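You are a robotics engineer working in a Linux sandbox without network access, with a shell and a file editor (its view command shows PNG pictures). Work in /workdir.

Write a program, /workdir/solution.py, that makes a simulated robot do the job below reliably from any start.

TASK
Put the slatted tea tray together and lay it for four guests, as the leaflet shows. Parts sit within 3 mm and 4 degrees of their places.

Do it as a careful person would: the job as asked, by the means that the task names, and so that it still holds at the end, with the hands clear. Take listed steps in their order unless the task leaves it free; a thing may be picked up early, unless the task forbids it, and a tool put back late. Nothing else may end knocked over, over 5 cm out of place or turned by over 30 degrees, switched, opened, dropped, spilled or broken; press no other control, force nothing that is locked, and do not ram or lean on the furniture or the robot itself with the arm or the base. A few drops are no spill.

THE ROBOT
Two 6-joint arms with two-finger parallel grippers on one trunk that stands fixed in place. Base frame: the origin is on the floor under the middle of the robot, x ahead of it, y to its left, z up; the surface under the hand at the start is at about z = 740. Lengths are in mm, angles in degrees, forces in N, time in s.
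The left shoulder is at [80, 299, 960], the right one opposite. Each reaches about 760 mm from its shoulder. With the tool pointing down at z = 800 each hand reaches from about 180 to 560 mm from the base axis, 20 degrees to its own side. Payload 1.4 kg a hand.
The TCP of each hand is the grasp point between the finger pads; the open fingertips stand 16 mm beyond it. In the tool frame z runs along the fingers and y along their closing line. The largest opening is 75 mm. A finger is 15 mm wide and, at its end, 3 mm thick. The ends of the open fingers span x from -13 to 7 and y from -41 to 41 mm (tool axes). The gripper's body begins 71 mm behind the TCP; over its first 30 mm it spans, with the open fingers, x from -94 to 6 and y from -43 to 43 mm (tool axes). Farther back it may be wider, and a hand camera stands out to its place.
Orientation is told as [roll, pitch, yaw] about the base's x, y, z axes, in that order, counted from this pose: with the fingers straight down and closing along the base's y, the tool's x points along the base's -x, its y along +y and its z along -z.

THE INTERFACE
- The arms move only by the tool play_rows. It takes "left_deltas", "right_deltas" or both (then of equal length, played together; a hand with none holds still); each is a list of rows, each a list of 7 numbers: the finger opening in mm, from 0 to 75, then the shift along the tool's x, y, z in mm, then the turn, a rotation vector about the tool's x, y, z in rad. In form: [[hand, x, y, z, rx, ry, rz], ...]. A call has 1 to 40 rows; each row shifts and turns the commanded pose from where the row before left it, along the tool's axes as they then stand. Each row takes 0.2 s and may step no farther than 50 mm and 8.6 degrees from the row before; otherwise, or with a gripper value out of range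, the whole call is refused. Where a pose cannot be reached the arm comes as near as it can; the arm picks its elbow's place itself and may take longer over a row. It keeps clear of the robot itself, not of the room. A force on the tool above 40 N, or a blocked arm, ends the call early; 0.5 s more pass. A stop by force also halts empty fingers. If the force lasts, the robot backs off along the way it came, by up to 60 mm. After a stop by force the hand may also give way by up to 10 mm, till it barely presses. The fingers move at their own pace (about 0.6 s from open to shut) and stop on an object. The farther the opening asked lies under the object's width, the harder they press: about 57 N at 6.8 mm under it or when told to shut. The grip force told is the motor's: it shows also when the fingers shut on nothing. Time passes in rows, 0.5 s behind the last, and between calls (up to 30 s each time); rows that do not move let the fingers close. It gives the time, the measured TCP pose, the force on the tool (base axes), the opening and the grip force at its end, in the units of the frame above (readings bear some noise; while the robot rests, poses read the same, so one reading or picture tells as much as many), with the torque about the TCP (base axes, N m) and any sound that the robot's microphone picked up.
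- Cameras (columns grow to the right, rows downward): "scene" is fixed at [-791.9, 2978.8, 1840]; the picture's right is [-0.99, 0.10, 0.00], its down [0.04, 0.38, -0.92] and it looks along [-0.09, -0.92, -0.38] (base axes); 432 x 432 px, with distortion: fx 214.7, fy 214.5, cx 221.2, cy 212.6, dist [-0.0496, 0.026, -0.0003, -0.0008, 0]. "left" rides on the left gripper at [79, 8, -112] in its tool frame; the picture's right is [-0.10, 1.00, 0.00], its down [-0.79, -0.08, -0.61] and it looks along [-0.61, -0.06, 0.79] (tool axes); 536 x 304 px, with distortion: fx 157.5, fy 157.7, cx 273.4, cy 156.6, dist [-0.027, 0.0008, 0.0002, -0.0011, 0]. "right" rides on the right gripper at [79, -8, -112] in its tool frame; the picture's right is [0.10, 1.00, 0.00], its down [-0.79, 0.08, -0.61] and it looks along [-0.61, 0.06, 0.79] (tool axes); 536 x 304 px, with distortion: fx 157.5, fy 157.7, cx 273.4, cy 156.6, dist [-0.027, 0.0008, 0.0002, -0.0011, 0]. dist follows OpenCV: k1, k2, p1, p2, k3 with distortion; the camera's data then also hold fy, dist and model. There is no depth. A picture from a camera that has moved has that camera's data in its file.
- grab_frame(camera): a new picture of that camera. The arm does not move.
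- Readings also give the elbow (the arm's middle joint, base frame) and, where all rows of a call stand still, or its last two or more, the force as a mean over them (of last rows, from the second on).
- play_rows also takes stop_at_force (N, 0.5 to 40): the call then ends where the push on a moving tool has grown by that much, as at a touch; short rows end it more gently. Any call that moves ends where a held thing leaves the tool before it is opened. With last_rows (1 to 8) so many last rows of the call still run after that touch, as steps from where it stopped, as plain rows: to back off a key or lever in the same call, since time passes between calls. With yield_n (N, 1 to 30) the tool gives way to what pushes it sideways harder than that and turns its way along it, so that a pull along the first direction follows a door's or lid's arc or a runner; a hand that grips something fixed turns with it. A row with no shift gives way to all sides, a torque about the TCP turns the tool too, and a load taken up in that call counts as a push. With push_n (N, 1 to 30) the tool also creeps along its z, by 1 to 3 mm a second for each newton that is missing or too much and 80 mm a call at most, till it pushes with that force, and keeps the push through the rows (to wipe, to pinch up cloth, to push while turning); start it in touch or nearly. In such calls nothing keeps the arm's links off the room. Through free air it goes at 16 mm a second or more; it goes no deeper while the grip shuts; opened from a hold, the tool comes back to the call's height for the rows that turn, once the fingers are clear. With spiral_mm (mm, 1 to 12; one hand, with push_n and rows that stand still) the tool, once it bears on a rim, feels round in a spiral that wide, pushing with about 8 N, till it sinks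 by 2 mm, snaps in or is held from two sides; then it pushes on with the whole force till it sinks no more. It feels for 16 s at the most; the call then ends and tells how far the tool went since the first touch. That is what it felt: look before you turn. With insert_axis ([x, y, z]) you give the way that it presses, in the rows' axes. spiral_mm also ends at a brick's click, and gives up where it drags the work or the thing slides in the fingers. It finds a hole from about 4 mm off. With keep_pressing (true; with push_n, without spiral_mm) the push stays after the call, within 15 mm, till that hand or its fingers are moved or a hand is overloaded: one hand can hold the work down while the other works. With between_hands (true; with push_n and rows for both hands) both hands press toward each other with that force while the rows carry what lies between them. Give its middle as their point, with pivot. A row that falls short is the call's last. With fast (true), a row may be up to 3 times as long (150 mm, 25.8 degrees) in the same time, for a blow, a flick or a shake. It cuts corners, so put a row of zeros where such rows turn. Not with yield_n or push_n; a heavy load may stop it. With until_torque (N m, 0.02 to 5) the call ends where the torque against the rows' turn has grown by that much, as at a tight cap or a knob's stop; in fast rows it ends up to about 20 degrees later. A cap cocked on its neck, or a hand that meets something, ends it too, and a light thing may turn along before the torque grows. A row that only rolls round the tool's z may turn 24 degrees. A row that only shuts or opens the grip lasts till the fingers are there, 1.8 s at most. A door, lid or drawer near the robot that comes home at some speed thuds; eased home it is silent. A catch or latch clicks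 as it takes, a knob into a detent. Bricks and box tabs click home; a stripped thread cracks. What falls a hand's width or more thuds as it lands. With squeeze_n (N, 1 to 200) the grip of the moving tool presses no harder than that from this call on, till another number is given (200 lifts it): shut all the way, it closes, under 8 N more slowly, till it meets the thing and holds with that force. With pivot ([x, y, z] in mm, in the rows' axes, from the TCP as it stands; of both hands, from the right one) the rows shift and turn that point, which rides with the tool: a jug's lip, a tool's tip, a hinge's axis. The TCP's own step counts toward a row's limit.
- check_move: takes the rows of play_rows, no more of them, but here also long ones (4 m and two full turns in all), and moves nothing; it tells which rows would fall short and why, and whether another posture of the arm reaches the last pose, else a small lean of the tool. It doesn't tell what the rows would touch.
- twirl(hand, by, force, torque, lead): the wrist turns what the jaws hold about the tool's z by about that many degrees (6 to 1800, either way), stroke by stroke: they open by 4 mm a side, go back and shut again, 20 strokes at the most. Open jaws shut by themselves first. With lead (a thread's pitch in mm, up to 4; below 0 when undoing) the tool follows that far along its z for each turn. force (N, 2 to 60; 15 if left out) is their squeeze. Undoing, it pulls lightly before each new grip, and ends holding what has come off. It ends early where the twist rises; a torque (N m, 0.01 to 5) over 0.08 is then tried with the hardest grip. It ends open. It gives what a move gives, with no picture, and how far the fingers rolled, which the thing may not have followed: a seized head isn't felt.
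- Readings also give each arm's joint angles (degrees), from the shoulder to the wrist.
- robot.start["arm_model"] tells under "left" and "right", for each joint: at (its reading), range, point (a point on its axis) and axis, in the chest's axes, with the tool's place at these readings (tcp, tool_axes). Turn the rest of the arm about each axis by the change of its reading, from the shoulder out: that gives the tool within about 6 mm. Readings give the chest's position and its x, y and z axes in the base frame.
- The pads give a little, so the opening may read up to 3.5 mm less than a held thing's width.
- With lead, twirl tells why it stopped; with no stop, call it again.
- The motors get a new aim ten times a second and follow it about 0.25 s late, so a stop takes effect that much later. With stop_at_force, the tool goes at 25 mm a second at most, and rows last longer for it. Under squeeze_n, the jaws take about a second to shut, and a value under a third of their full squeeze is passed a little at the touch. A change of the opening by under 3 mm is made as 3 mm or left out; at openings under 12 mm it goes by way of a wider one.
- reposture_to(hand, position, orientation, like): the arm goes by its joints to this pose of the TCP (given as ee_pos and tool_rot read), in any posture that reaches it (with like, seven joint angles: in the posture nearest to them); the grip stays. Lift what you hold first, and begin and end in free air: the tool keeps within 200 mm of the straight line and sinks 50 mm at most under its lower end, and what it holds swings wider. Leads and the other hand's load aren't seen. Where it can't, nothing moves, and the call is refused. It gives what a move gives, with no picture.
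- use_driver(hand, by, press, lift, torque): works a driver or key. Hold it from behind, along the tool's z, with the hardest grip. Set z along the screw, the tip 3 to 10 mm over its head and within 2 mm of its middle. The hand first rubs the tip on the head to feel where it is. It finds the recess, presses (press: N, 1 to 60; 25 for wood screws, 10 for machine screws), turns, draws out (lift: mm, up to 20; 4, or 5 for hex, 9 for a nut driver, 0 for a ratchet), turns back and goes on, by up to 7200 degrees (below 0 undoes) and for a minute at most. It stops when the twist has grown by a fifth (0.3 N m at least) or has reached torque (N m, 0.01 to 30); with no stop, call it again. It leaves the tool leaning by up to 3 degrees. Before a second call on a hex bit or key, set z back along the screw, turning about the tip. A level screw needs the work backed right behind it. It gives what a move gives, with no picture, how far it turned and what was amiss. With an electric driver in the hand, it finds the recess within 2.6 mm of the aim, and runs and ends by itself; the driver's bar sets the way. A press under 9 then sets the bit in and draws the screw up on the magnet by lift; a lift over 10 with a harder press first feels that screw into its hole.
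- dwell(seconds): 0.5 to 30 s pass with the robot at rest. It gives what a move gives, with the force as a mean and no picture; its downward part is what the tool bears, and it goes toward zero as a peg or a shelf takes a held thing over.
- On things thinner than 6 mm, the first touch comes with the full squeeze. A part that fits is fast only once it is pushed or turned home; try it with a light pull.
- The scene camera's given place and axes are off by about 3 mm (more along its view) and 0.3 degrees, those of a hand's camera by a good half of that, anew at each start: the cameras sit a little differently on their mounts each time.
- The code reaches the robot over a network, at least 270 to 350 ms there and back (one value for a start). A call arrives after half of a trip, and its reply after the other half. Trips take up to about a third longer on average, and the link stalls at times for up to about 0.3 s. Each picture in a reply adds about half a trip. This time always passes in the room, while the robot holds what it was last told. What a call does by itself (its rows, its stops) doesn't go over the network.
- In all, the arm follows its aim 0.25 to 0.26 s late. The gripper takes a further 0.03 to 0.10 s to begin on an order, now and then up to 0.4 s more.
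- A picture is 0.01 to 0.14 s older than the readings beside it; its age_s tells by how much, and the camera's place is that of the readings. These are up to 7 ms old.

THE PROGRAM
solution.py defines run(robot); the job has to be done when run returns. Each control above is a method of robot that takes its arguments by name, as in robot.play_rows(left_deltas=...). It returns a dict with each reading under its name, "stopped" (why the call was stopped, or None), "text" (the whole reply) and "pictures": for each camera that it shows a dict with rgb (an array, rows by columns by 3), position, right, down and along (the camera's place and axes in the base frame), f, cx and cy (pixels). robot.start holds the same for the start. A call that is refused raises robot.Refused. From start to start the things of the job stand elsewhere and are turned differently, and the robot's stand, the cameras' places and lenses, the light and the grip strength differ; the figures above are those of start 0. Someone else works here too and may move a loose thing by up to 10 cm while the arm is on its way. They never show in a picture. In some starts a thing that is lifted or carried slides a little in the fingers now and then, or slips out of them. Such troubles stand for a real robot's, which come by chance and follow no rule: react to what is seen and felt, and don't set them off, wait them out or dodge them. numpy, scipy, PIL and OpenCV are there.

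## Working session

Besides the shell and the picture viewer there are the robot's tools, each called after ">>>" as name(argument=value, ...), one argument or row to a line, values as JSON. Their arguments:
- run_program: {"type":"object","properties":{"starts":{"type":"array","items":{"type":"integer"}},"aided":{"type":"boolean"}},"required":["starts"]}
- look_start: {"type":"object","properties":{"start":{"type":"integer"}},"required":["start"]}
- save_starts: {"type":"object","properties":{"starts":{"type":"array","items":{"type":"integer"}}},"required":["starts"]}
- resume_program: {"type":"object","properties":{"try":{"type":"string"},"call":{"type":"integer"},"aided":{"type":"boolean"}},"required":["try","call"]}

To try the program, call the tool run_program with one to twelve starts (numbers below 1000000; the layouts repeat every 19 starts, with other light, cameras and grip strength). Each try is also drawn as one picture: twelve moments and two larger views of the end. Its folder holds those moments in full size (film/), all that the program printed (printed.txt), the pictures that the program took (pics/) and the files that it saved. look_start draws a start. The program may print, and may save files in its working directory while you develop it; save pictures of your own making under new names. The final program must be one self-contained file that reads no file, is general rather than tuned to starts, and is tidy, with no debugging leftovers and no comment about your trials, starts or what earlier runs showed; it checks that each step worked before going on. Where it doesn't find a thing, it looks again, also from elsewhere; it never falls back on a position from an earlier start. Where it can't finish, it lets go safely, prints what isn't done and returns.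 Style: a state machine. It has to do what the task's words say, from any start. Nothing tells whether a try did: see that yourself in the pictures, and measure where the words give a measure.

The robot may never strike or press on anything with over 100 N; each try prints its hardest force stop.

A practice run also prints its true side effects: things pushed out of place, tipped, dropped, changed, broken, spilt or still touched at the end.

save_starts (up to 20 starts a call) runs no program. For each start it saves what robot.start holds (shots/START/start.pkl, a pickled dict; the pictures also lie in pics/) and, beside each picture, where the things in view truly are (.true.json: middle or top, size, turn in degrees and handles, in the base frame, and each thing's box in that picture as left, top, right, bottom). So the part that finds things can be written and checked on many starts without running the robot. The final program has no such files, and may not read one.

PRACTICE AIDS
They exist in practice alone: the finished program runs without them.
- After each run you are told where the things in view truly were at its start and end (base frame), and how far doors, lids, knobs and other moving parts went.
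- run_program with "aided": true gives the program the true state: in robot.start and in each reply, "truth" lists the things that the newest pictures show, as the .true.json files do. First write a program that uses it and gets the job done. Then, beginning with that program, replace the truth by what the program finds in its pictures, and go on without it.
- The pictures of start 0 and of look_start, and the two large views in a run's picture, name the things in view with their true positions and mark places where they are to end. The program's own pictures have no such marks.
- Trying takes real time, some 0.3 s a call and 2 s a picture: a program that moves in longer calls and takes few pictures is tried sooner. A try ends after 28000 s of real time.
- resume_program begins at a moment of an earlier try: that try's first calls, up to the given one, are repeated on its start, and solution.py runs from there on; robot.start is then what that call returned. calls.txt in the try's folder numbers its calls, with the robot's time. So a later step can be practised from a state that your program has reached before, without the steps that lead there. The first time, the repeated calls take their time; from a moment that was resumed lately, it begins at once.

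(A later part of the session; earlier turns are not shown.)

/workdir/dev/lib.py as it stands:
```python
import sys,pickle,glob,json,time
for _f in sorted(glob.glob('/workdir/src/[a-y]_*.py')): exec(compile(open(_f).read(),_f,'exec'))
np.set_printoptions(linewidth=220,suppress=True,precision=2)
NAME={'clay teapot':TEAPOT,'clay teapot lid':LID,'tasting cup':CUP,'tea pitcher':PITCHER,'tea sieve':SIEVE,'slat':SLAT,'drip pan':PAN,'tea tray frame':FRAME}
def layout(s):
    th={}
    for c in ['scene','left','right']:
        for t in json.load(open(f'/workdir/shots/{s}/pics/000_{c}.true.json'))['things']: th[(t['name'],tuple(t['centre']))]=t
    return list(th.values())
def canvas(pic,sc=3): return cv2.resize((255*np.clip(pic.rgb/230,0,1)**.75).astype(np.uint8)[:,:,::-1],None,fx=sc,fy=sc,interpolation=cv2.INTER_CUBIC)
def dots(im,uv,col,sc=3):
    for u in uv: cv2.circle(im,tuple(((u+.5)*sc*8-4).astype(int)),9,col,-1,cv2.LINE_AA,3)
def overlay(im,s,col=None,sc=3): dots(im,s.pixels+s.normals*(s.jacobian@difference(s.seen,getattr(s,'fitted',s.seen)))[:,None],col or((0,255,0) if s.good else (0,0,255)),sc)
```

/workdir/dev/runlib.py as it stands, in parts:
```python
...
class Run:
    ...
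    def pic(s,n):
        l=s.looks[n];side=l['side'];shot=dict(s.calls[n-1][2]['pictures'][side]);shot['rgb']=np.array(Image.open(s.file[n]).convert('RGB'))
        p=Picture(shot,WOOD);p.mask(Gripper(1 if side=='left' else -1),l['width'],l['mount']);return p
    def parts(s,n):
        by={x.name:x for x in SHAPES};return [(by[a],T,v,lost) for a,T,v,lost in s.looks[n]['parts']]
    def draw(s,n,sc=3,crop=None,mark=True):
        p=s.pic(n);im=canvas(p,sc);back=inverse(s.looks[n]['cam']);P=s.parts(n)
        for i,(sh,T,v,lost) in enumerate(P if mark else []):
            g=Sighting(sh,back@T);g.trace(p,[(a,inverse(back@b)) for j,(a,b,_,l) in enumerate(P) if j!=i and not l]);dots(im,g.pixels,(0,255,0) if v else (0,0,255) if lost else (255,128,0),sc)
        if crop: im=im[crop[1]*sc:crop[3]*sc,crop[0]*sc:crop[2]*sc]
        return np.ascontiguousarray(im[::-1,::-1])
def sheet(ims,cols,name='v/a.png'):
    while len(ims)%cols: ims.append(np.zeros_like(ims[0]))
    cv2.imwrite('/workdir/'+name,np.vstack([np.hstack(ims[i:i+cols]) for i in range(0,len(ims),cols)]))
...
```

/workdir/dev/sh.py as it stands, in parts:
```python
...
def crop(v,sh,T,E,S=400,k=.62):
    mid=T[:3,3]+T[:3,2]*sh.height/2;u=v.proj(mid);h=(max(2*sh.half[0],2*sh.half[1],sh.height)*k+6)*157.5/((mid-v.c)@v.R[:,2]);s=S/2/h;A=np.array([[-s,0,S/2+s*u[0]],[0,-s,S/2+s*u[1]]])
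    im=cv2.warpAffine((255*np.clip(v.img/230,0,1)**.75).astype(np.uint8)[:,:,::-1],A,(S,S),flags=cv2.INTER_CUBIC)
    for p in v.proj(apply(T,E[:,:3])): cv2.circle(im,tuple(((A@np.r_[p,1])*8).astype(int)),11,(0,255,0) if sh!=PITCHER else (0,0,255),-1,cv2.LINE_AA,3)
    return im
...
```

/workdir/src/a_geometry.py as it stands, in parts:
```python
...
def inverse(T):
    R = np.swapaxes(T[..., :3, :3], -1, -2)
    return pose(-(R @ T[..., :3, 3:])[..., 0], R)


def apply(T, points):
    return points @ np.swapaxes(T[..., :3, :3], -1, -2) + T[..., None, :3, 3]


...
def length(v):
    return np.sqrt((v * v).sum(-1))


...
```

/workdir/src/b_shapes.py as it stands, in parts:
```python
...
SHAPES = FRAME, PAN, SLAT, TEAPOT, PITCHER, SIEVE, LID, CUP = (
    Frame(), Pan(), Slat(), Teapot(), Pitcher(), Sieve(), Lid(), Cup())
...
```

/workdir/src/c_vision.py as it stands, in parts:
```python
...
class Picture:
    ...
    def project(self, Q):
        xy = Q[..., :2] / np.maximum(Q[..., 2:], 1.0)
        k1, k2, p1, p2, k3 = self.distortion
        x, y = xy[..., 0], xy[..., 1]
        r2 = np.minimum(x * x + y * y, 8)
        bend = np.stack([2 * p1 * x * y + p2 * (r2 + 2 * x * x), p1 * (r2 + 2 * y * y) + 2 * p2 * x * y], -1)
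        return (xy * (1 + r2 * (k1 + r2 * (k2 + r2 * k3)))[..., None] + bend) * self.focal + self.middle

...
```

```bash
cd /workdir; cat > dev/crop.py <<'E'
from runlib import *
# crop.py SHAPE MARK RUN:n,n,... : crops round a part
shape={s.name.split()[-1]:s for s in SHAPES}[sys.argv[1]];mark=sys.argv[2]=='1';ims=[]
for a in sys.argv[3:]:
    name,ns=a.split(':');R=Run(name)
    for n in map(int,ns.split(',')):
        l=R.looks[n];back=inverse(l['cam']);tool=l['cam']@inverse(l['mount'])
        T=min([T for sh,T,v,lost in R.parts(n) if sh is shape],key=lambda T:length(T[:3,3]-tool[:3,3]));p=R.pic(n)
        Q=apply(back@T,np.array([[0,0,shape.height/2]]));c=p.project(Q)[0];h=int(np.clip(1.7*max(shape.half)*158/Q[0,2],20,100));c=np.clip(c,h,p.size-h).astype(int)
        im=cv2.resize(R.draw(n,8,(c[0]-h,c[1]-h,c[0]+h,c[1]+h),mark),(400,400),interpolation=cv2.INTER_AREA);cv2.putText(im,f'{name[4:]} {n}',(5,20),0,.6,(0,255,255),2);ims.append(im)
sheet(ims,min(len(ims),4))
E
cd dev; python3 crop.py lid 0 013_start16:526,539,542,544,546,548,552,554,556,558 013_start0:729,943
```

```text
(no output)
```

View /workdir/v/a.png

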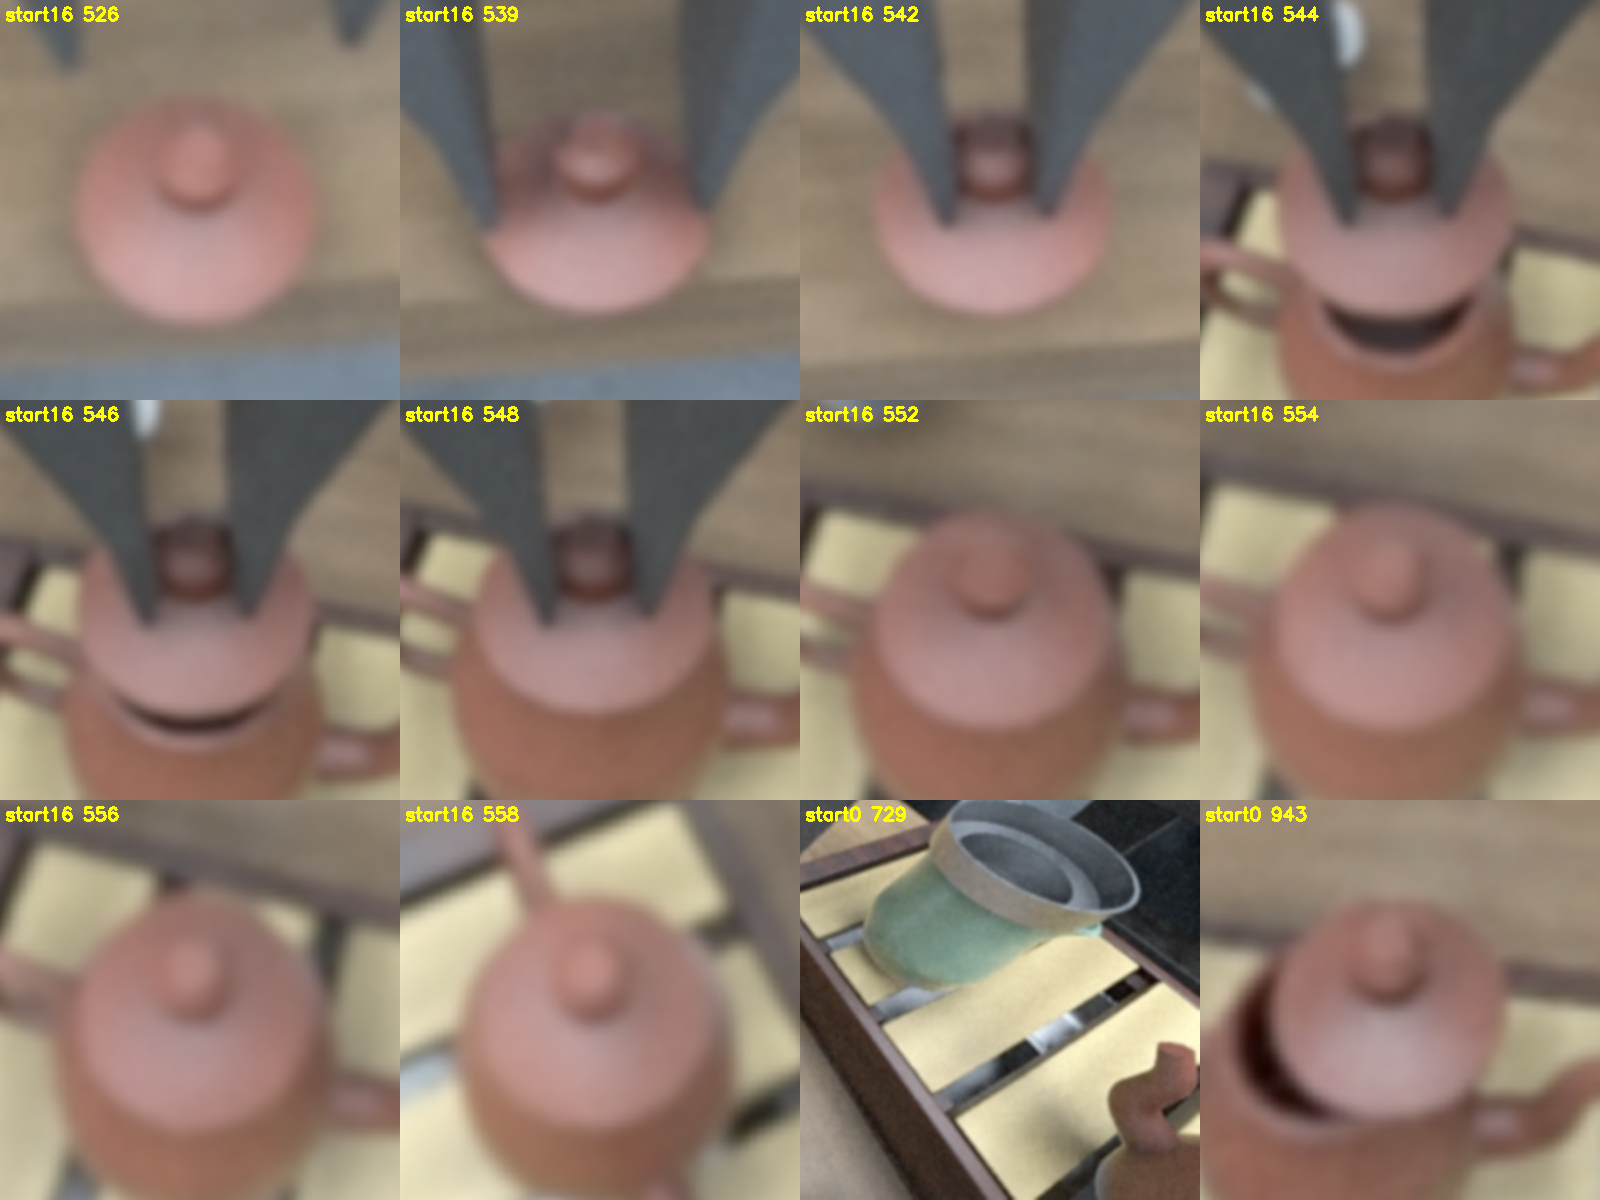

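```bash
cd /workdir; wc -l src/*; cat src/a_geometry.py src/b_shapes.py
```

```text
   99 src/a_geometry.py
  292 src/b_shapes.py
  215 src/c_vision.py
  201 src/d_arm.py
  316 src/e_world.py
  260 src/f_planner.py
  336 src/g_job.py
   69 src/z_dev.py
 1788 total
"""Put the slatted tea tray together and lay it for four guests.

The hand cameras keep a model of the table up to date by fitting the parts' outlines to each picture; the same fit
calibrates the arms. A planner picks arm and grasp for each part, and a state machine works through the leaflet.
Lengths are in mm, angles in degrees, poses are 4 x 4 matrices in the base frame.
"""
from itertools import product
from typing import NamedTuple

import cv2
import numpy as np
from scipy.spatial.transform import Rotation

TABLE = 740.0
UP = np.array([0.0, 0.0, 1.0])


# ---------------------------------------------------------------------------------------------------------- geometry

def turn(axis, degrees):
    """Rotation matrices about a coordinate axis."""
    angle = np.radians(degrees)
    j, k = (axis + 1) % 3, (axis + 2) % 3
    R = np.zeros(np.shape(angle) + (3, 3))
    R[..., axis, axis] = 1
    R[..., j, j] = R[..., k, k] = np.cos(angle)
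    R[..., k, j] = np.sin(angle)
    R[..., j, k] = -np.sin(angle)
    return R


def pose(position=(0, 0, 0), R=np.eye(3)):
    position = np.asarray(position, float)
    T = np.zeros(np.broadcast_shapes(position.shape[:-1], R.shape[:-2]) + (4, 4))
    T[..., :3, :3], T[..., :3, 3], T[..., 3, 3] = R, position, 1
    return T


def flat(x, y, z, yaw=0.0):
    return pose(np.stack(np.broadcast_arrays(x, y, z), -1), turn(2, yaw))


def inverse(T):
    R = np.swapaxes(T[..., :3, :3], -1, -2)
    return pose(-(R @ T[..., :3, 3:])[..., 0], R)


def apply(T, points):
    return points @ np.swapaxes(T[..., :3, :3], -1, -2) + T[..., None, :3, 3]


def raised(T, height):
    return flat(0, 0, height) @ T


def nudge(x):
    """The pose made by a shift and a rotation vector."""
    return pose(x[:3], Rotation.from_rotvec(np.array(x[3:], float), degrees=True).as_matrix())


def difference(A, B):
    """Shift and rotation vector that lead from pose A to pose B, in A's axes."""
    D = inverse(A) @ B
    return np.r_[D[:3, 3], Rotation.from_matrix(D[:3, :3]).as_rotvec(degrees=True)]


def heading(T):
    return np.degrees(np.arctan2(T[..., 1, 0] - T[..., 0, 1], T[..., 0, 0] + T[..., 1, 1]))


def lean(T):
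    return np.degrees(np.arccos(np.clip(T[..., 2, 2], -1, 1)))


def upright(T):
    return flat(*T[:3, 3], heading(T))


def wrap(angle, period=360.0):
    return (angle + period / 2) % period - period / 2


def length(v):
    return np.sqrt((v * v).sum(-1))


def unit(v):
    return v / (length(v)[..., None] + 1e-12)


def resample(corners, step):
    """Points at even distances along a polyline, and its direction there."""
    corners = np.array(corners, float)
    run = np.r_[0, np.cumsum(length(np.diff(corners, axis=0)))]
    n = max(1, round(run[-1] / step))
    at = (np.arange(n) + 0.5) * run[-1] / n
    before, here, after = (np.stack([np.interp(at + d, run, c) for c in corners.T], -1) for d in (-step, 0, step))
    return here, unit(after - before)


# ------------------------------------------------------------------------------------------------------------ shapes
# An edge is a row of: point, tangent, outward direction, and colour weights under which inside is brighter than outside.

POINT, TANGENT, OUTWARD, CONTRAST = slice(0, 3), slice(3, 6), slice(6, 9), slice(9, 12)
YELLOW, SHADED_YELLOW, DARK_RED, STEEL = (0.4, 0.7, -0.7), (-0.3, 1.3, -1.15), (-0.3, -0.9, 0.7), (-0.6, 0.0, 0.9)
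CLAY, GREEN, BRIGHT, DARK = (1.1, -1.5, 0.1), (-1.0, 0.7, 0.3), (0.25, 0.25, 0.25), (-0.3, -0.3, -0.3)
COLOUR = {YELLOW: "yellow", DARK_RED: "red", STEEL: "grey", CLAY: "red", GREEN: "green", DARK: "grey"}


def edges(points, tangents, outward, contrast):
    return np.hstack(np.broadcast_arrays(points, tangents, np.array(outward, float), np.array(contrast, float)))


def line(a, b, outward, contrast, step=5.0):
    return edges(*resample([a, b], step), outward, contrast)


def rectangle(x, y, z, contrast, corner=2.0, step=5.0):
    return np.vstack([line((corner - x, s * y, z), (x - corner, s * y, z), (0, s, 0), contrast, step) for s in (-1, 1)]
                     + [line((s * x, corner - y, z), (s * x, y - corner, z), (s, 0, 0), contrast, step) for s in (-1, 1)])


def facing(E, eye):
    return ((eye - E[:, POINT]) * E[:, OUTWARD]).sum(1) > 0


def loop(radius, z, n=40):
    """Points and tangents round the z axis; the radius is a number or a function of the angle."""
    def at(angle):
        r = radius(wrap(angle)) if callable(radius) else radius
        return np.c_[r * np.cos(np.radians(angle)), r * np.sin(np.radians(angle)), np.full(n, z)]
    angle = np.arange(n) * 360.0 / n
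    return at(angle), unit(at(angle + 1) - at(angle - 1))


def tube(curve, thickness, eye, side, contrast):
    """One side of the outline of a round bar that follows a curve; on a loop, side 1 is the outer one."""
    points, tangents = curve
    outward = side * unit(np.cross(tangents, eye - points))
    return edges(points + outward * np.reshape(thickness, (-1, 1)), tangents, outward, contrast)


def box_distance(P, middle, half):
    d = np.abs(P - middle) - half
    return length(np.maximum(d, 0)) + np.minimum(d.max(-1), 0)


class Lathe:
    """A solid of revolution, given as (radius, height) from the bottom up."""

    def __init__(self, *profile):
        self.r, self.z = np.array(profile, float).T
        self.samples, along = resample(profile, 1.0)
        self.normals = np.c_[along[:, 1], -along[:, 0]]

    def distance(self, P):
        slope = np.interp(P[..., 2], self.samples[:, 1], np.maximum(self.normals[:, 0], 0.6))
        side = (length(P[..., :2]) - np.interp(P[..., 2], self.z, self.r)) * slope
        ends = np.maximum(P[..., 2] - self.z[-1], self.z[0] - P[..., 2])
        return np.hypot(np.maximum(side, 0), np.maximum(ends, 0)) + np.minimum(np.maximum(side, ends), 0)

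    def outline(self, eye, contrast, step=3.5):
        (r, z), (nr, nz) = self.samples.T, self.normals.T
        cosine = (nr * r + nz * (z - eye[2])) / (nr * length(eye[:2]) + 1e-9)
        seen = (np.abs(cosine) < 0.985) & (z > 3)
        rows = [np.zeros((0, 12))]
        for side in (-1, 1) if seen.sum() > 2 else ():
            angle = np.arctan2(eye[1], eye[0]) + side * np.arccos(cosine[seen])
            ring = np.c_[np.cos(angle), np.sin(angle)]
            points, normals = np.c_[ring * r[seen, None], z[seen]], np.c_[ring * nr[seen, None], nz[seen]]
            run = np.r_[0, np.cumsum(length(np.diff(points, axis=0)))]
            keep = np.unique(run // step, return_index=True)[1]
            rows.append(edges(points, unit(np.cross(normals, eye - points)), normals, contrast)[keep])
        return np.vstack(rows)


class Shape:
    """A kind of part, standing on z = 0. Its period is the turn after which it looks the same (0: any turn), its waist
    the height of the middle of what one sees of it, and its skin a grid of points on its upper side."""
    count, period, scale_doubt = 1, 0, 0.007

    def __init__(self):
        x, y = (np.linspace(-h, h, int(h / 0.75) + 1) for h in self.half)
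        skin = np.stack(np.meshgrid(x, y, self.height + 1.0), -1).reshape(-1, 3)
        falling = np.arange(len(skin))
        while len(falling):
            gap = self.distance(skin[falling])
            falling = falling[(gap > 0.3) & (skin[falling, 2] > 0)]
            skin[falling, 2] -= np.maximum(0.25, 0.8 * self.distance(skin[falling]))
        self.skin = skin[skin[:, 2] > 0]

    def against_itself(self, E, eye):
        """Which edges the eye sees in front of the part's own body."""
        beyond = E[:, None, POINT] + unit(E[:, POINT] - eye)[:, None] * np.arange(5.0, 60, 5)[:, None]
        return self.distance(beyond + E[:, None, OUTWARD]).min(1, initial=1.0) < 0

    def rim(self, curve, thickness, eye):
        E = tube(curve, thickness, eye, 1, self.contrast)
        own = self.against_itself(E, eye)
        E[own, POINT] -= 0.35 * E[own, OUTWARD]
        E[own, CONTRAST] = BRIGHT
        return E

    def flanks(self, E, eye):
        return E[~self.against_itself(E, eye)]


class Frame(Shape):
    name, half, height, waist, period, contrast = "frame", (136, 88), 48, 24, 180, DARK_RED
    inner, ledge, ledge_top, floor = (120.3, 80.4), 70.0, 36.0, 7.8

    def distance(self, P):
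        block = box_distance(P, (0, 0, self.height / 2), (*self.half, self.height / 2))
        well = box_distance(P, (0, 0, self.floor + 500), (self.inner[0], self.ledge, 500))
        pockets = box_distance(P, (0, 0, self.ledge_top + 500), (*self.inner, 500))
        return np.maximum(block, -np.minimum(well, pockets))

    def outline(self, eye):
        top, foot = (rectangle(*self.half, z, self.contrast, 4, 7) for z in (self.height - 0.4, 0.4))
        inner = rectangle(*self.inner, self.height - 0.4, BRIGHT, 4, 7)
        inner[:, OUTWARD] *= -1
        walls = unit(eye - inner[:, POINT])
        return np.vstack([top[~facing(top, eye)], foot[facing(foot, eye)], inner[(walls * inner[:, OUTWARD]).sum(1) > 0.15]])


class Pan(Shape):
    name, half, height, waist, period, contrast = "drip pan", (117, 67), 25, 20, 180, STEEL
    wall, fin = 22.5, (29.0, 3.0)

    def distance(self, P):
        walls = box_distance(P[..., :2], 0, self.half) + 0.3 * (self.wall - P[..., 2])
        shell = np.maximum(np.maximum(walls, np.abs(P[..., 2] - self.wall / 2) - self.wall / 2), np.minimum(-walls, P[..., 2]) - 2)
        return np.minimum(shell, box_distance(P, (0, 0, self.height / 2), (*self.fin, self.height / 2)))

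    def outline(self, eye):
        return rectangle(*self.half, self.wall, self.contrast, 14, 6)


class Slat(Shape):
    name, half, height, waist, period, contrast, count = "slat", (15, 79), 12, 11, 180, YELLOW, 6

    def distance(self, P):
        return box_distance(P, (0, 0, self.height / 2), (*self.half, self.height / 2))

    def outline(self, eye):
        E = rectangle(14.8, 78.7, self.height, self.contrast, 2, 5.5)
        shaded = E[(E[:, POINT][:, 1] * np.sign(eye[1]) < -78) & (length(eye) < 220)]
        shaded[:, CONTRAST] = SHADED_YELLOW
        return np.vstack([E, shaded])


class Teapot(Shape):
    name, half, height, waist, period, contrast = "teapot", (59, 29), 57, 27, 360, CLAY
    body = Lathe((17, 0), (24, 6), (27.5, 13), (28.5, 20), (27, 30), (23, 43), (19.5, 53), (19.5, 57))
    spout = resample([(27, 0, 20), (36, 0, 25), (43, 0, 34), (48, 0, 45), (55, 0, 54)], 3.5)
    handle = resample([(-23, 0, 42), (-34, 0, 46), (-45, 0, 44), (-52, 0, 35), (-50, 0, 24), (-41, 0, 16), (-28, 0, 13)], 3.5)
    bars = ((spout, np.linspace(6, 3, len(spout[0]))), (handle, np.full(len(handle[0]), 3.2)))
    mouth = loop(18.2, 55.7, 28)

    def distance(self, P):
        d = self.body.distance(P)
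        for (points, _), thickness in self.bars:
            d = np.minimum(d, (length(P[..., None, :] - points[::2]) - thickness[::2]).min(-1))
        return d

    def outline(self, eye):
        bars = [tube(curve, thickness, eye, side, CLAY) for curve, thickness in self.bars for side in (-1, 1)]
        return np.vstack([self.flanks(np.vstack([self.body.outline(eye, CLAY)] + bars), eye),
                          self.flanks(tube(self.mouth, 1.3, eye, 1, CLAY), eye), tube(self.mouth, 1.3, eye, -1, (0.7, 0, 0))])


class Pitcher(Shape):
    name, half, height, waist, period, contrast = "pitcher", (32, 28), 66, 36, 360, GREEN
    body = Lathe((19, 0), (23.2, 6), (27, 14), (28.1, 22), (27.1, 34), (25, 48), (24.5, 57), (25, 66))
    mouth = loop(lambda angle: 24.2 + 6.3 * np.exp(-(angle / 17) ** 2), 65.6, 56)

    def distance(self, P):
        return np.minimum(self.body.distance(P), length(P - (27, 0, 62)) - 4)

    def outline(self, eye):
        inner = tube(self.mouth, 1.5, eye, -1, BRIGHT)
        return np.vstack([self.flanks(self.body.outline(eye, GREEN), eye), self.rim(self.mouth, 1.2, eye),
                          inner[inner[:, POINT][:, :2] @ unit(eye[:2]) > -5]])


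class Sieve(Shape):
    name, half, height, waist, contrast = "sieve", (29, 29), 26, 25, STEEL
    body = Lathe((16, 0), (19, 13), (27.5, 14), (29, 26))
    mouth = loop(28.3, 25.3, 44)

    def distance(self, P):
        return self.body.distance(P)

    def outline(self, eye):
        return tube(self.mouth, 0.7, eye, 1, STEEL)


class Lid(Shape):
    name, half, height, waist, contrast = "lid", (21, 21), 29, 11, CLAY
    body = Lathe((15.5, 0), (15.5, 8), (21, 8.2), (21, 10.5), (5, 17), (4.5, 18), (6, 21), (6, 26), (4, 29))
    brim = loop(19.8, 9.4, 36)

    def distance(self, P):
        return self.body.distance(P)

    def outline(self, eye):
        return tube(self.brim, 1.2, eye, 1, CLAY)


class Cup(Shape):
    name, half, height, waist, contrast, count = "cup", (24, 24), 32, 23, STEEL, 4
    body = Lathe((12.5, 0), (13, 3), (16.8, 6), (20.3, 12), (21.2, 20), (22.7, 27), (24, 32))
    mouth = loop(22.9, 31.5, 36)

    def distance(self, P):
        return self.body.distance(P)

    def outline(self, eye):
        return np.vstack([self.flanks(self.body.outline(eye, STEEL), eye), self.rim(self.mouth, 1.2, eye)])


SHAPES = FRAME, PAN, SLAT, TEAPOT, PITCHER, SIEVE, LID, CUP = (
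    Frame(), Pan(), Slat(), Teapot(), Pitcher(), Sieve(), Lid(), Cup())


class Gripper:
    """A gripper in its tool frame; the right one mirrors the left. A section is (z, least x, most x, least y, most y)."""
    contrast = DARK

    def __init__(self, sign):
        self.sign = sign

    def solids(self, opening):
        """Both fingers, the rack, the body, the wrist and the camera, each as the corners of a run of sections."""
        h = opening / 2
        finger = np.array([(16, -5, 6.5, h, h + 3), (-10, -23, 6.5, h, h + 7.7), (-51, -53, 6.5, h, h + 25),
                           (-70, -94, 6.5, h, h + 25)])
        solids = [finger, finger * (1, 1, 1, -1, -1), [(-62, -12, 5, h - 35, h), (-75, -12, 5, h - 35, h)],
                  [(-71, -94, 4, -37, 43), (-92, -94, 4, -37, 43), (-135, -76, -12, -32, 32)],
                  [(-135, -80, -8, -36, 36), (-215, -105, 5, -50, 50)],
                  [(-100, 64, 86, -8, 24), (-118, 64, 96, -8, 24), (-145, -10, 80, -16, 24)]]
        return [np.array([[(x0, y0, z), (x1, y0, z), (x1, y1, z), (x0, y1, z)] for z, x0, x1, y0, y1 in solid])
                * (1, self.sign, 1) for solid in solids]

    def cloud(self, opening):
        """Points all over the surface, denser towards the fingertips."""
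        points = []
        for solid in self.solids(opening):
            for a, b in zip(solid, solid[1:]):
                step = 5 if a[0, 2] > 0 else 12 if a[0, 2] > -50 else 22
                for share in np.linspace(0, 1, int(abs(a[0, 2] - b[0, 2]) / step) + 2):
                    ring = a + (b - a) * share
                    points += [np.linspace(p, q, int(length(p - q) / step) + 1, endpoint=False)
                               for p, q in zip(ring, np.roll(ring, -1, 0))]
        return np.unique(np.vstack(points).round(1), axis=0)

    def outline(self, eye):
        """What the hand's own camera sees of the wide open gripper."""
        E = np.vstack([line(a, b, outward, DARK, 3.0) for a, b, outward in GRIPPER_EDGES])
        E[:, 1:9:3] *= self.sign
        return E

    def distance(self, P):
        return np.full(P.shape[:-1], np.inf)


GRIPPER_EDGES = (
    ((6.2, -40.8, 14.8), (6.2, -44.7, -7.2), (0, -1, 0)), ((6.2, -46.0, -12.2), (6.2, -62.1, -50.7), (0, -1, 0)),
    ((6.2, 40.9, 14.8), (6.2, 44.8, -7.2), (0, 1, 0)), ((6.2, 46.1, -12.2), (6.2, 60.2, -46.2), (0, 1, 0)),
    ((6.2, -39.4, 16.3), (6.2, -37.8, 16.3), (0, 0, 1)), ((6.2, 39.8, 16.3), (6.2, 38.2, 16.3), (0, 0, 1)),
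    ((-6.8, -36.5, 10.3), (-42.8, -37.1, -39.2), (0, 1, 0)), ((-8.8, 36.9, 6.8), (-32.8, 37.5, -29.2), (0, -1, 0)),
    ((2.2, -63.6, -60.7), (-28.8, -63.4, -60.7), (0, -1, 0)), ((2.2, 62.2, -69.2), (-22.8, 62.1, -69.2), (0, 1, 0)),
    ((6.2, 61.4, -51.2), (6.2, 61.4, -66.2), (0, 1, 0)), ((5.2, 2.3, -65.2), (5.2, 2.6, -71.2), (0, -1, 0)),
    ((5.2, 6.2, -62.2), (5.2, 24.2, -62.1), (0, 0, 1)), ((3.2, -17.8, -71.9), (3.2, 0.2, -71.9), (0, 0, 1)))


def hidden(shape, points, eye, margin):
    """Which points the shape hides from the eye, or nearly so; all are in the shape's own axes."""
    way = eye - points
    way[np.abs(way) < 1e-6] = 1e-6
    low, high = np.r_[-np.array(shape.half), 0] - 2, np.r_[shape.half, shape.height] + 2
    a, b = (low - points) / way, (high - points) / way
    first = np.maximum(np.minimum(a, b).max(1), 3 / length(way))
    last = np.minimum(np.maximum(a, b).min(1), 1)
    hit = np.flatnonzero(first < last)
    share = first[hit, None] + (last - first)[hit, None] * np.linspace(0, 1, 16) ** 1.5
    allowed = np.minimum(margin, 0.15 * share * length(way)[hit, None] - 1.2)
    result = np.zeros(len(points), bool)
    result[hit] = (shape.distance(points[hit, None] + way[hit, None] * share[..., None]) < allowed).any(1)
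    return result
```

```bash
cd /workdir; cat src/c_vision.py
```

```text
# ------------------------------------------------------------------------------------------------------------ vision

WOOD = np.array([128.0, 112.0, 92.0], np.float32)


def chroma(rgb):
    """Redness (against green) and coolness (blue against red) of each pixel."""
    r, g, b = np.moveaxis(np.log(rgb), -1, 0)
    return r - g + 0.85 * (b - g), b - r


class Picture:
    """A hand camera's picture, with its colours balanced on the table's wood and the gripper masked out."""

    def __init__(self, shot, wood):
        self.focal, self.middle = np.array([shot["f"], shot["fy"]]), np.array([shot["cx"], shot["cy"]])
        self.distortion = np.array(shot["dist"], float)
        rgb = shot["rgb"].astype(np.float32)
        self.size = np.array(rgb.shape[1::-1])
        soft = cv2.GaussianBlur(rgb, (0, 0), 1.0) + 2
        redness, coolness = chroma(soft)
        brown = (np.abs(redness + 0.025) < 0.07) & (np.abs(coolness + 0.4) < 0.27)
        self.wood = np.median(soft[brown], 0) if brown.sum() > 1500 else wood
        self.rgb = cv2.GaussianBlur(rgb, (0, 0), 0.6) * (WOOD / self.wood)
        redness, coolness = chroma(soft / self.wood)
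        self.light = soft[..., 1] / self.wood[1]
        self.colours = {"red": (redness > 0.09) & (coolness < 0.45),
                        "yellow": (redness < -0.07) & (coolness < 0.2) & (self.light > 0.9),
                        "green": (redness < -0.15) & (coolness > 0.22),
                        "grey": (np.abs(redness) < 0.09) & (coolness > 0.25),
                        "wood": (np.abs(redness) < 0.06) & (np.abs(coolness) < 0.2) & (self.light > 0.45)}
        self.blind, self.opening, self.mount = np.zeros(rgb.shape[:2], np.uint8), 0.0, np.eye(4)

    def project(self, Q):
        xy = Q[..., :2] / np.maximum(Q[..., 2:], 1.0)
        k1, k2, p1, p2, k3 = self.distortion
        x, y = xy[..., 0], xy[..., 1]
        r2 = np.minimum(x * x + y * y, 8)
        bend = np.stack([2 * p1 * x * y + p2 * (r2 + 2 * x * x), p1 * (r2 + 2 * y * y) + 2 * p2 * x * y], -1)
        return (xy * (1 + r2 * (k1 + r2 * (k2 + r2 * k3)))[..., None] + bend) * self.focal + self.middle

    def rays(self, pixels):
        rays = np.c_[(pixels - self.middle) / self.focal, np.ones(len(pixels))] * 100
        for _ in range(6):
            rays[:, :2] += (pixels - self.project(rays)) / self.focal * 100
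        return unit(rays)

    def paint(self, image, Q, value):
        """Fill the convex hull of points, given in the camera's axes."""
        Q = Q[Q[:, 2] > 10]
        if len(Q) > 2:
            corners = np.clip(self.project(Q), -3000, 3000).round().astype(np.int32)
            cv2.fillConvexPoly(image, cv2.convexHull(corners), value)

    def mask(self, gripper, opening, mount):
        self.opening, self.mount = opening, mount
        for solid in gripper.solids(opening)[:4]:
            for a, b in zip(solid, solid[1:]):
                self.paint(self.blind, apply(inverse(mount), np.vstack([a, b])), 1)
        self.blind = cv2.dilate(self.blind, np.ones((7, 7), np.uint8))

    def lookup(self, image, pixels):
        at = np.clip(pixels.round(), 0, self.size - 1).astype(int)
        return image[at[..., 1], at[..., 0]]

    def shows(self, Q):
        pixels = self.project(Q)
        inside = (Q[:, 2] > 20) & (pixels > 3).all(1) & (pixels < self.size - 4).all(1)
        x, y, z = apply(self.mount, Q).T
        between_fingers = (np.abs(y) < self.opening / 2 - 1) & (self.opening > 25) & (x > -35) & (z > -45) & (z < 5)
        in_front = (x > 8) & (z < 10) | between_fingers
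        return inside & (in_front | (self.lookup(self.blind, pixels) == 0))

    def steps(self, pixels, normals, contrast, reach):
        """The three likeliest colour steps along each normal: their offsets and their heights."""
        offsets = np.arange(-reach - 1, reach + 1.01, 0.5)
        across = pixels[:, None] + offsets[:, None] * normals[:, None]
        along = normals[:, None, ::-1] * (1, -1)
        colours = sum(cv2.remap(self.rgb, (across + k * along).astype(np.float32), None, cv2.INTER_CUBIC,
                                borderMode=cv2.BORDER_REPLICATE) for k in (-1, 0, 1)) / 3
        profile = (colours * contrast[:, None]).sum(2)
        fall = profile[:, :-2] - profile[:, 2:]
        before, here, after = fall[:, :-2], fall[:, 1:-1], fall[:, 2:]
        height = np.where((here >= before) & (here > after) & (here > 2.5), here, 0)
        place = offsets[2:-2] + 0.25 * (before - after) / np.minimum(before - 2 * here + after, -1e-6)
        best = np.argsort(-np.sqrt(height) / (1 + (offsets[2:-2] / reach) ** 2), axis=1)[:, :3]
        return np.take_along_axis(place * (height > 0), best, 1), np.take_along_axis(height, best, 1)


class Sighting:
    """A shape at a pose in the camera's axes, and how well the picture bears it out."""

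    def __init__(self, shape, seen):
        self.shape, self.seen, self.fitted = shape, seen, seen
        self.eye = inverse(seen)[:3, 3]
        self.edges = shape.outline(self.eye)

    def trace(self, picture, others):
        """Keep the edges in view, and find how they move in the picture when the shape moves."""
        E = self.edges
        Q = apply(self.seen, E[:, POINT])
        keep = picture.shows(Q)
        if not isinstance(self.shape, Gripper):
            keep &= ~hidden(self.shape, E[:, POINT], self.eye, -0.7)
        for shape, back in others:
            if keep.any():
                keep[keep] = ~hidden(shape, apply(back, Q[keep]), back[:3, 3], 1.5)
            if self.shape is FRAME and shape is SLAT:
                keep &= shape.distance(apply(back, Q)) > 3.5
        self.share = keep.mean()
        self.edges, Q = E[keep], Q[keep]
        E = self.edges
        self.pixels = picture.project(Q)
        slope = np.stack([picture.project(Q + 0.01 * axis) - self.pixels for axis in self.seen[:3, :3].T], -1) * 100
        along, outward = (slope @ E[:, TANGENT, None])[..., 0], (slope @ E[:, OUTWARD, None])[..., 0]
        self.normals = unit(along[:, ::-1] * (1, -1))
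        self.normals *= np.where((self.normals * outward).sum(1) < 0, -1, 1)[:, None]
        self.flow = np.concatenate([slope, np.radians(np.cross(E[:, None, POINT], slope))], -1)
        self.jacobian = (self.normals[:, None] @ self.flow)[:, 0]
        self.weight = np.minimum(1, 1.3 * length(along))

    def judge(self, picture, offset, weight, found):
        """Sum the edges up into what they say about the pose, and into the share that agrees in the worst direction."""
        J = self.jacobian
        self.information, self.pull = J.T @ (J * weight[:, None]), J.T @ (weight * offset)
        self.amount = self.weight.sum()
        planar = J[:, [0, 1, 5]] * (1, 1, 60 / max(self.shape.half)) if hasattr(self.shape, "half") else J[:, :3]
        whole, agreeing = (planar.T @ (planar * w[:, None]) + 0.3 * np.eye(3) for w in (self.weight, self.weight * found))
        self.support = np.linalg.eigvals(np.linalg.solve(whole, agreeing)).real.min()
        self.agreement = (self.weight * found).sum() / (self.amount + 1e-6)
        colour = picture.colours[COLOUR[self.shape.contrast]]
        border = (self.edges[:, CONTRAST] == self.shape.contrast).all(1)
        inside, outside = (picture.lookup(colour, (self.pixels + d * self.normals)[border]) for d in (-2.5, 3))
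        self.inside, self.outside = (a.sum() / (len(a) + 1e-6) for a in (inside, outside))

    @property
    def good(self):
        return self.amount > 6 and self.support > 0.33 and self.agreement > 0.5


def rough_alignment(picture, sightings, covariance):
    """The likely motion that best lays the outlines round patches of their own colour."""
    root = np.linalg.cholesky(covariance + 1e-6 * np.eye(len(covariance)))
    rng, probes = np.random.default_rng(0), []
    stride = 1 + sum(len(s.pixels) for s in sightings) // 250
    for i, s in enumerate(sightings):
        image = cv2.blur(picture.colours[COLOUR[s.shape.contrast]].astype(np.float32), (5, 5))
        probes.append((image, s.pixels[::stride], s.normals[::stride], s.flow[::stride] @ root[6 * i:6 * i + 6]))
    flow = np.vstack([p[3].reshape(-1, len(root)) for p in probes])
    axes = np.linalg.svd(flow, full_matrices=False)[2][:6].T
    best = np.zeros((1, axes.shape[1]))
    for count, spread in ((1500, 1.0), (600, 0.3), (400, 0.12)):
        tries = np.vstack([best, best[rng.integers(len(best), size=count)] + spread * rng.normal(size=(count, best.shape[1]))])
        score = -0.6 * (tries ** 2).sum(1)
        for image, pixels, normals, flow in probes:
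            moved = pixels + np.moveaxis(flow @ axes @ tries.T, -1, 0)
            score += (picture.lookup(image, moved - 2.5 * normals) - picture.lookup(image, moved + 2.5 * normals)).sum(1)
        best = tries[np.argsort(-score)[:12]]
    return root @ axes @ best[0]


def align(picture, guesses, covariance, others=()):
    """Fit outlines to a picture. Guesses and others are (shape, pose in the camera's axes); others only hide things."""
    n = len(guesses)
    x = np.zeros(6 * n)

    def traced():
        sightings = [Sighting(shape, seen @ nudge(x[6 * i:6 * i + 6])) for i, (shape, seen) in enumerate(guesses)]
        backs = [(s.shape, inverse(s.seen)) for s in sightings] + [(shape, inverse(seen)) for shape, seen in others]
        for i, s in enumerate(sightings):
            s.trace(picture, backs[:i] + backs[i + 1:])
        return sightings, np.concatenate([np.full(len(s.pixels), i) for i, s in enumerate(sightings)])

    sightings, owner = traced()
    if len(owner) < 6:
        for s in sightings:
            s.judge(picture, *np.zeros((3, len(s.pixels))))
        return sightings
    blocks = covariance.reshape(n, 6, n, 6)[np.arange(n), :, np.arange(n)]
    doubt = np.concatenate([np.sqrt(((s.jacobian @ b) * s.jacobian).sum(1)) for s, b in zip(sightings, blocks)])
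    if np.median(doubt) > 3:
        x = rough_alignment(picture, sightings, covariance)
        sightings, owner = traced()
    for stage, width in enumerate((np.clip(np.percentile(doubt, 90), 1.5, 3.5), 1.2)):
        if stage:
            sightings, owner = traced()
        if not len(owner):
            break
        J, pixels, normals, density = (np.concatenate([getattr(s, a) for s in sightings])
                                       for a in ("jacobian", "pixels", "normals", "weight"))
        contrast = np.vstack([s.edges[:, CONTRAST] for s in sightings])
        places, heights = picture.steps(pixels, normals, contrast, round(2.5 * width))
        trust = (heights / (heights + 5)) ** 2 * np.sqrt(heights / (heights.max(1, keepdims=True) + 1e-6))
        full = np.zeros((len(J), n, 6))
        full[np.arange(len(J)), owner] = J
        full, start = full.reshape(len(J), -1), x.copy()
        for blur in np.geomspace(width, 0.7, 9):
            miss = places - (full @ (x - start))[:, None]
            likely = trust / (1 + (miss / blur) ** 2 / 3) ** 3
            offset = (likely * places).sum(1) / (likely.sum(1) + 1e-9)
            weight = density * likely.sum(1) / (likely.sum(1) + 0.15) / blur ** 2
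            information = full.T @ (full * weight[:, None])
            x = covariance @ np.linalg.solve(np.eye(6 * n) + information @ covariance,
                                             full.T @ (weight * offset) + information @ start)
    for i, s in enumerate(sightings):
        if not len(owner):
            s.judge(picture, *np.zeros((3, 0)))
            continue
        own = owner == i
        found = ((np.abs(miss[own]) < 0.8 + 0.4 * length(J[own, :3])[:, None]) & (heights[own] > 3)).any(1)
        s.judge(picture, offset[own], weight[own], found)
        s.fitted = s.seen @ nudge((x - start)[6 * i:6 * i + 6])
    return sightings
```

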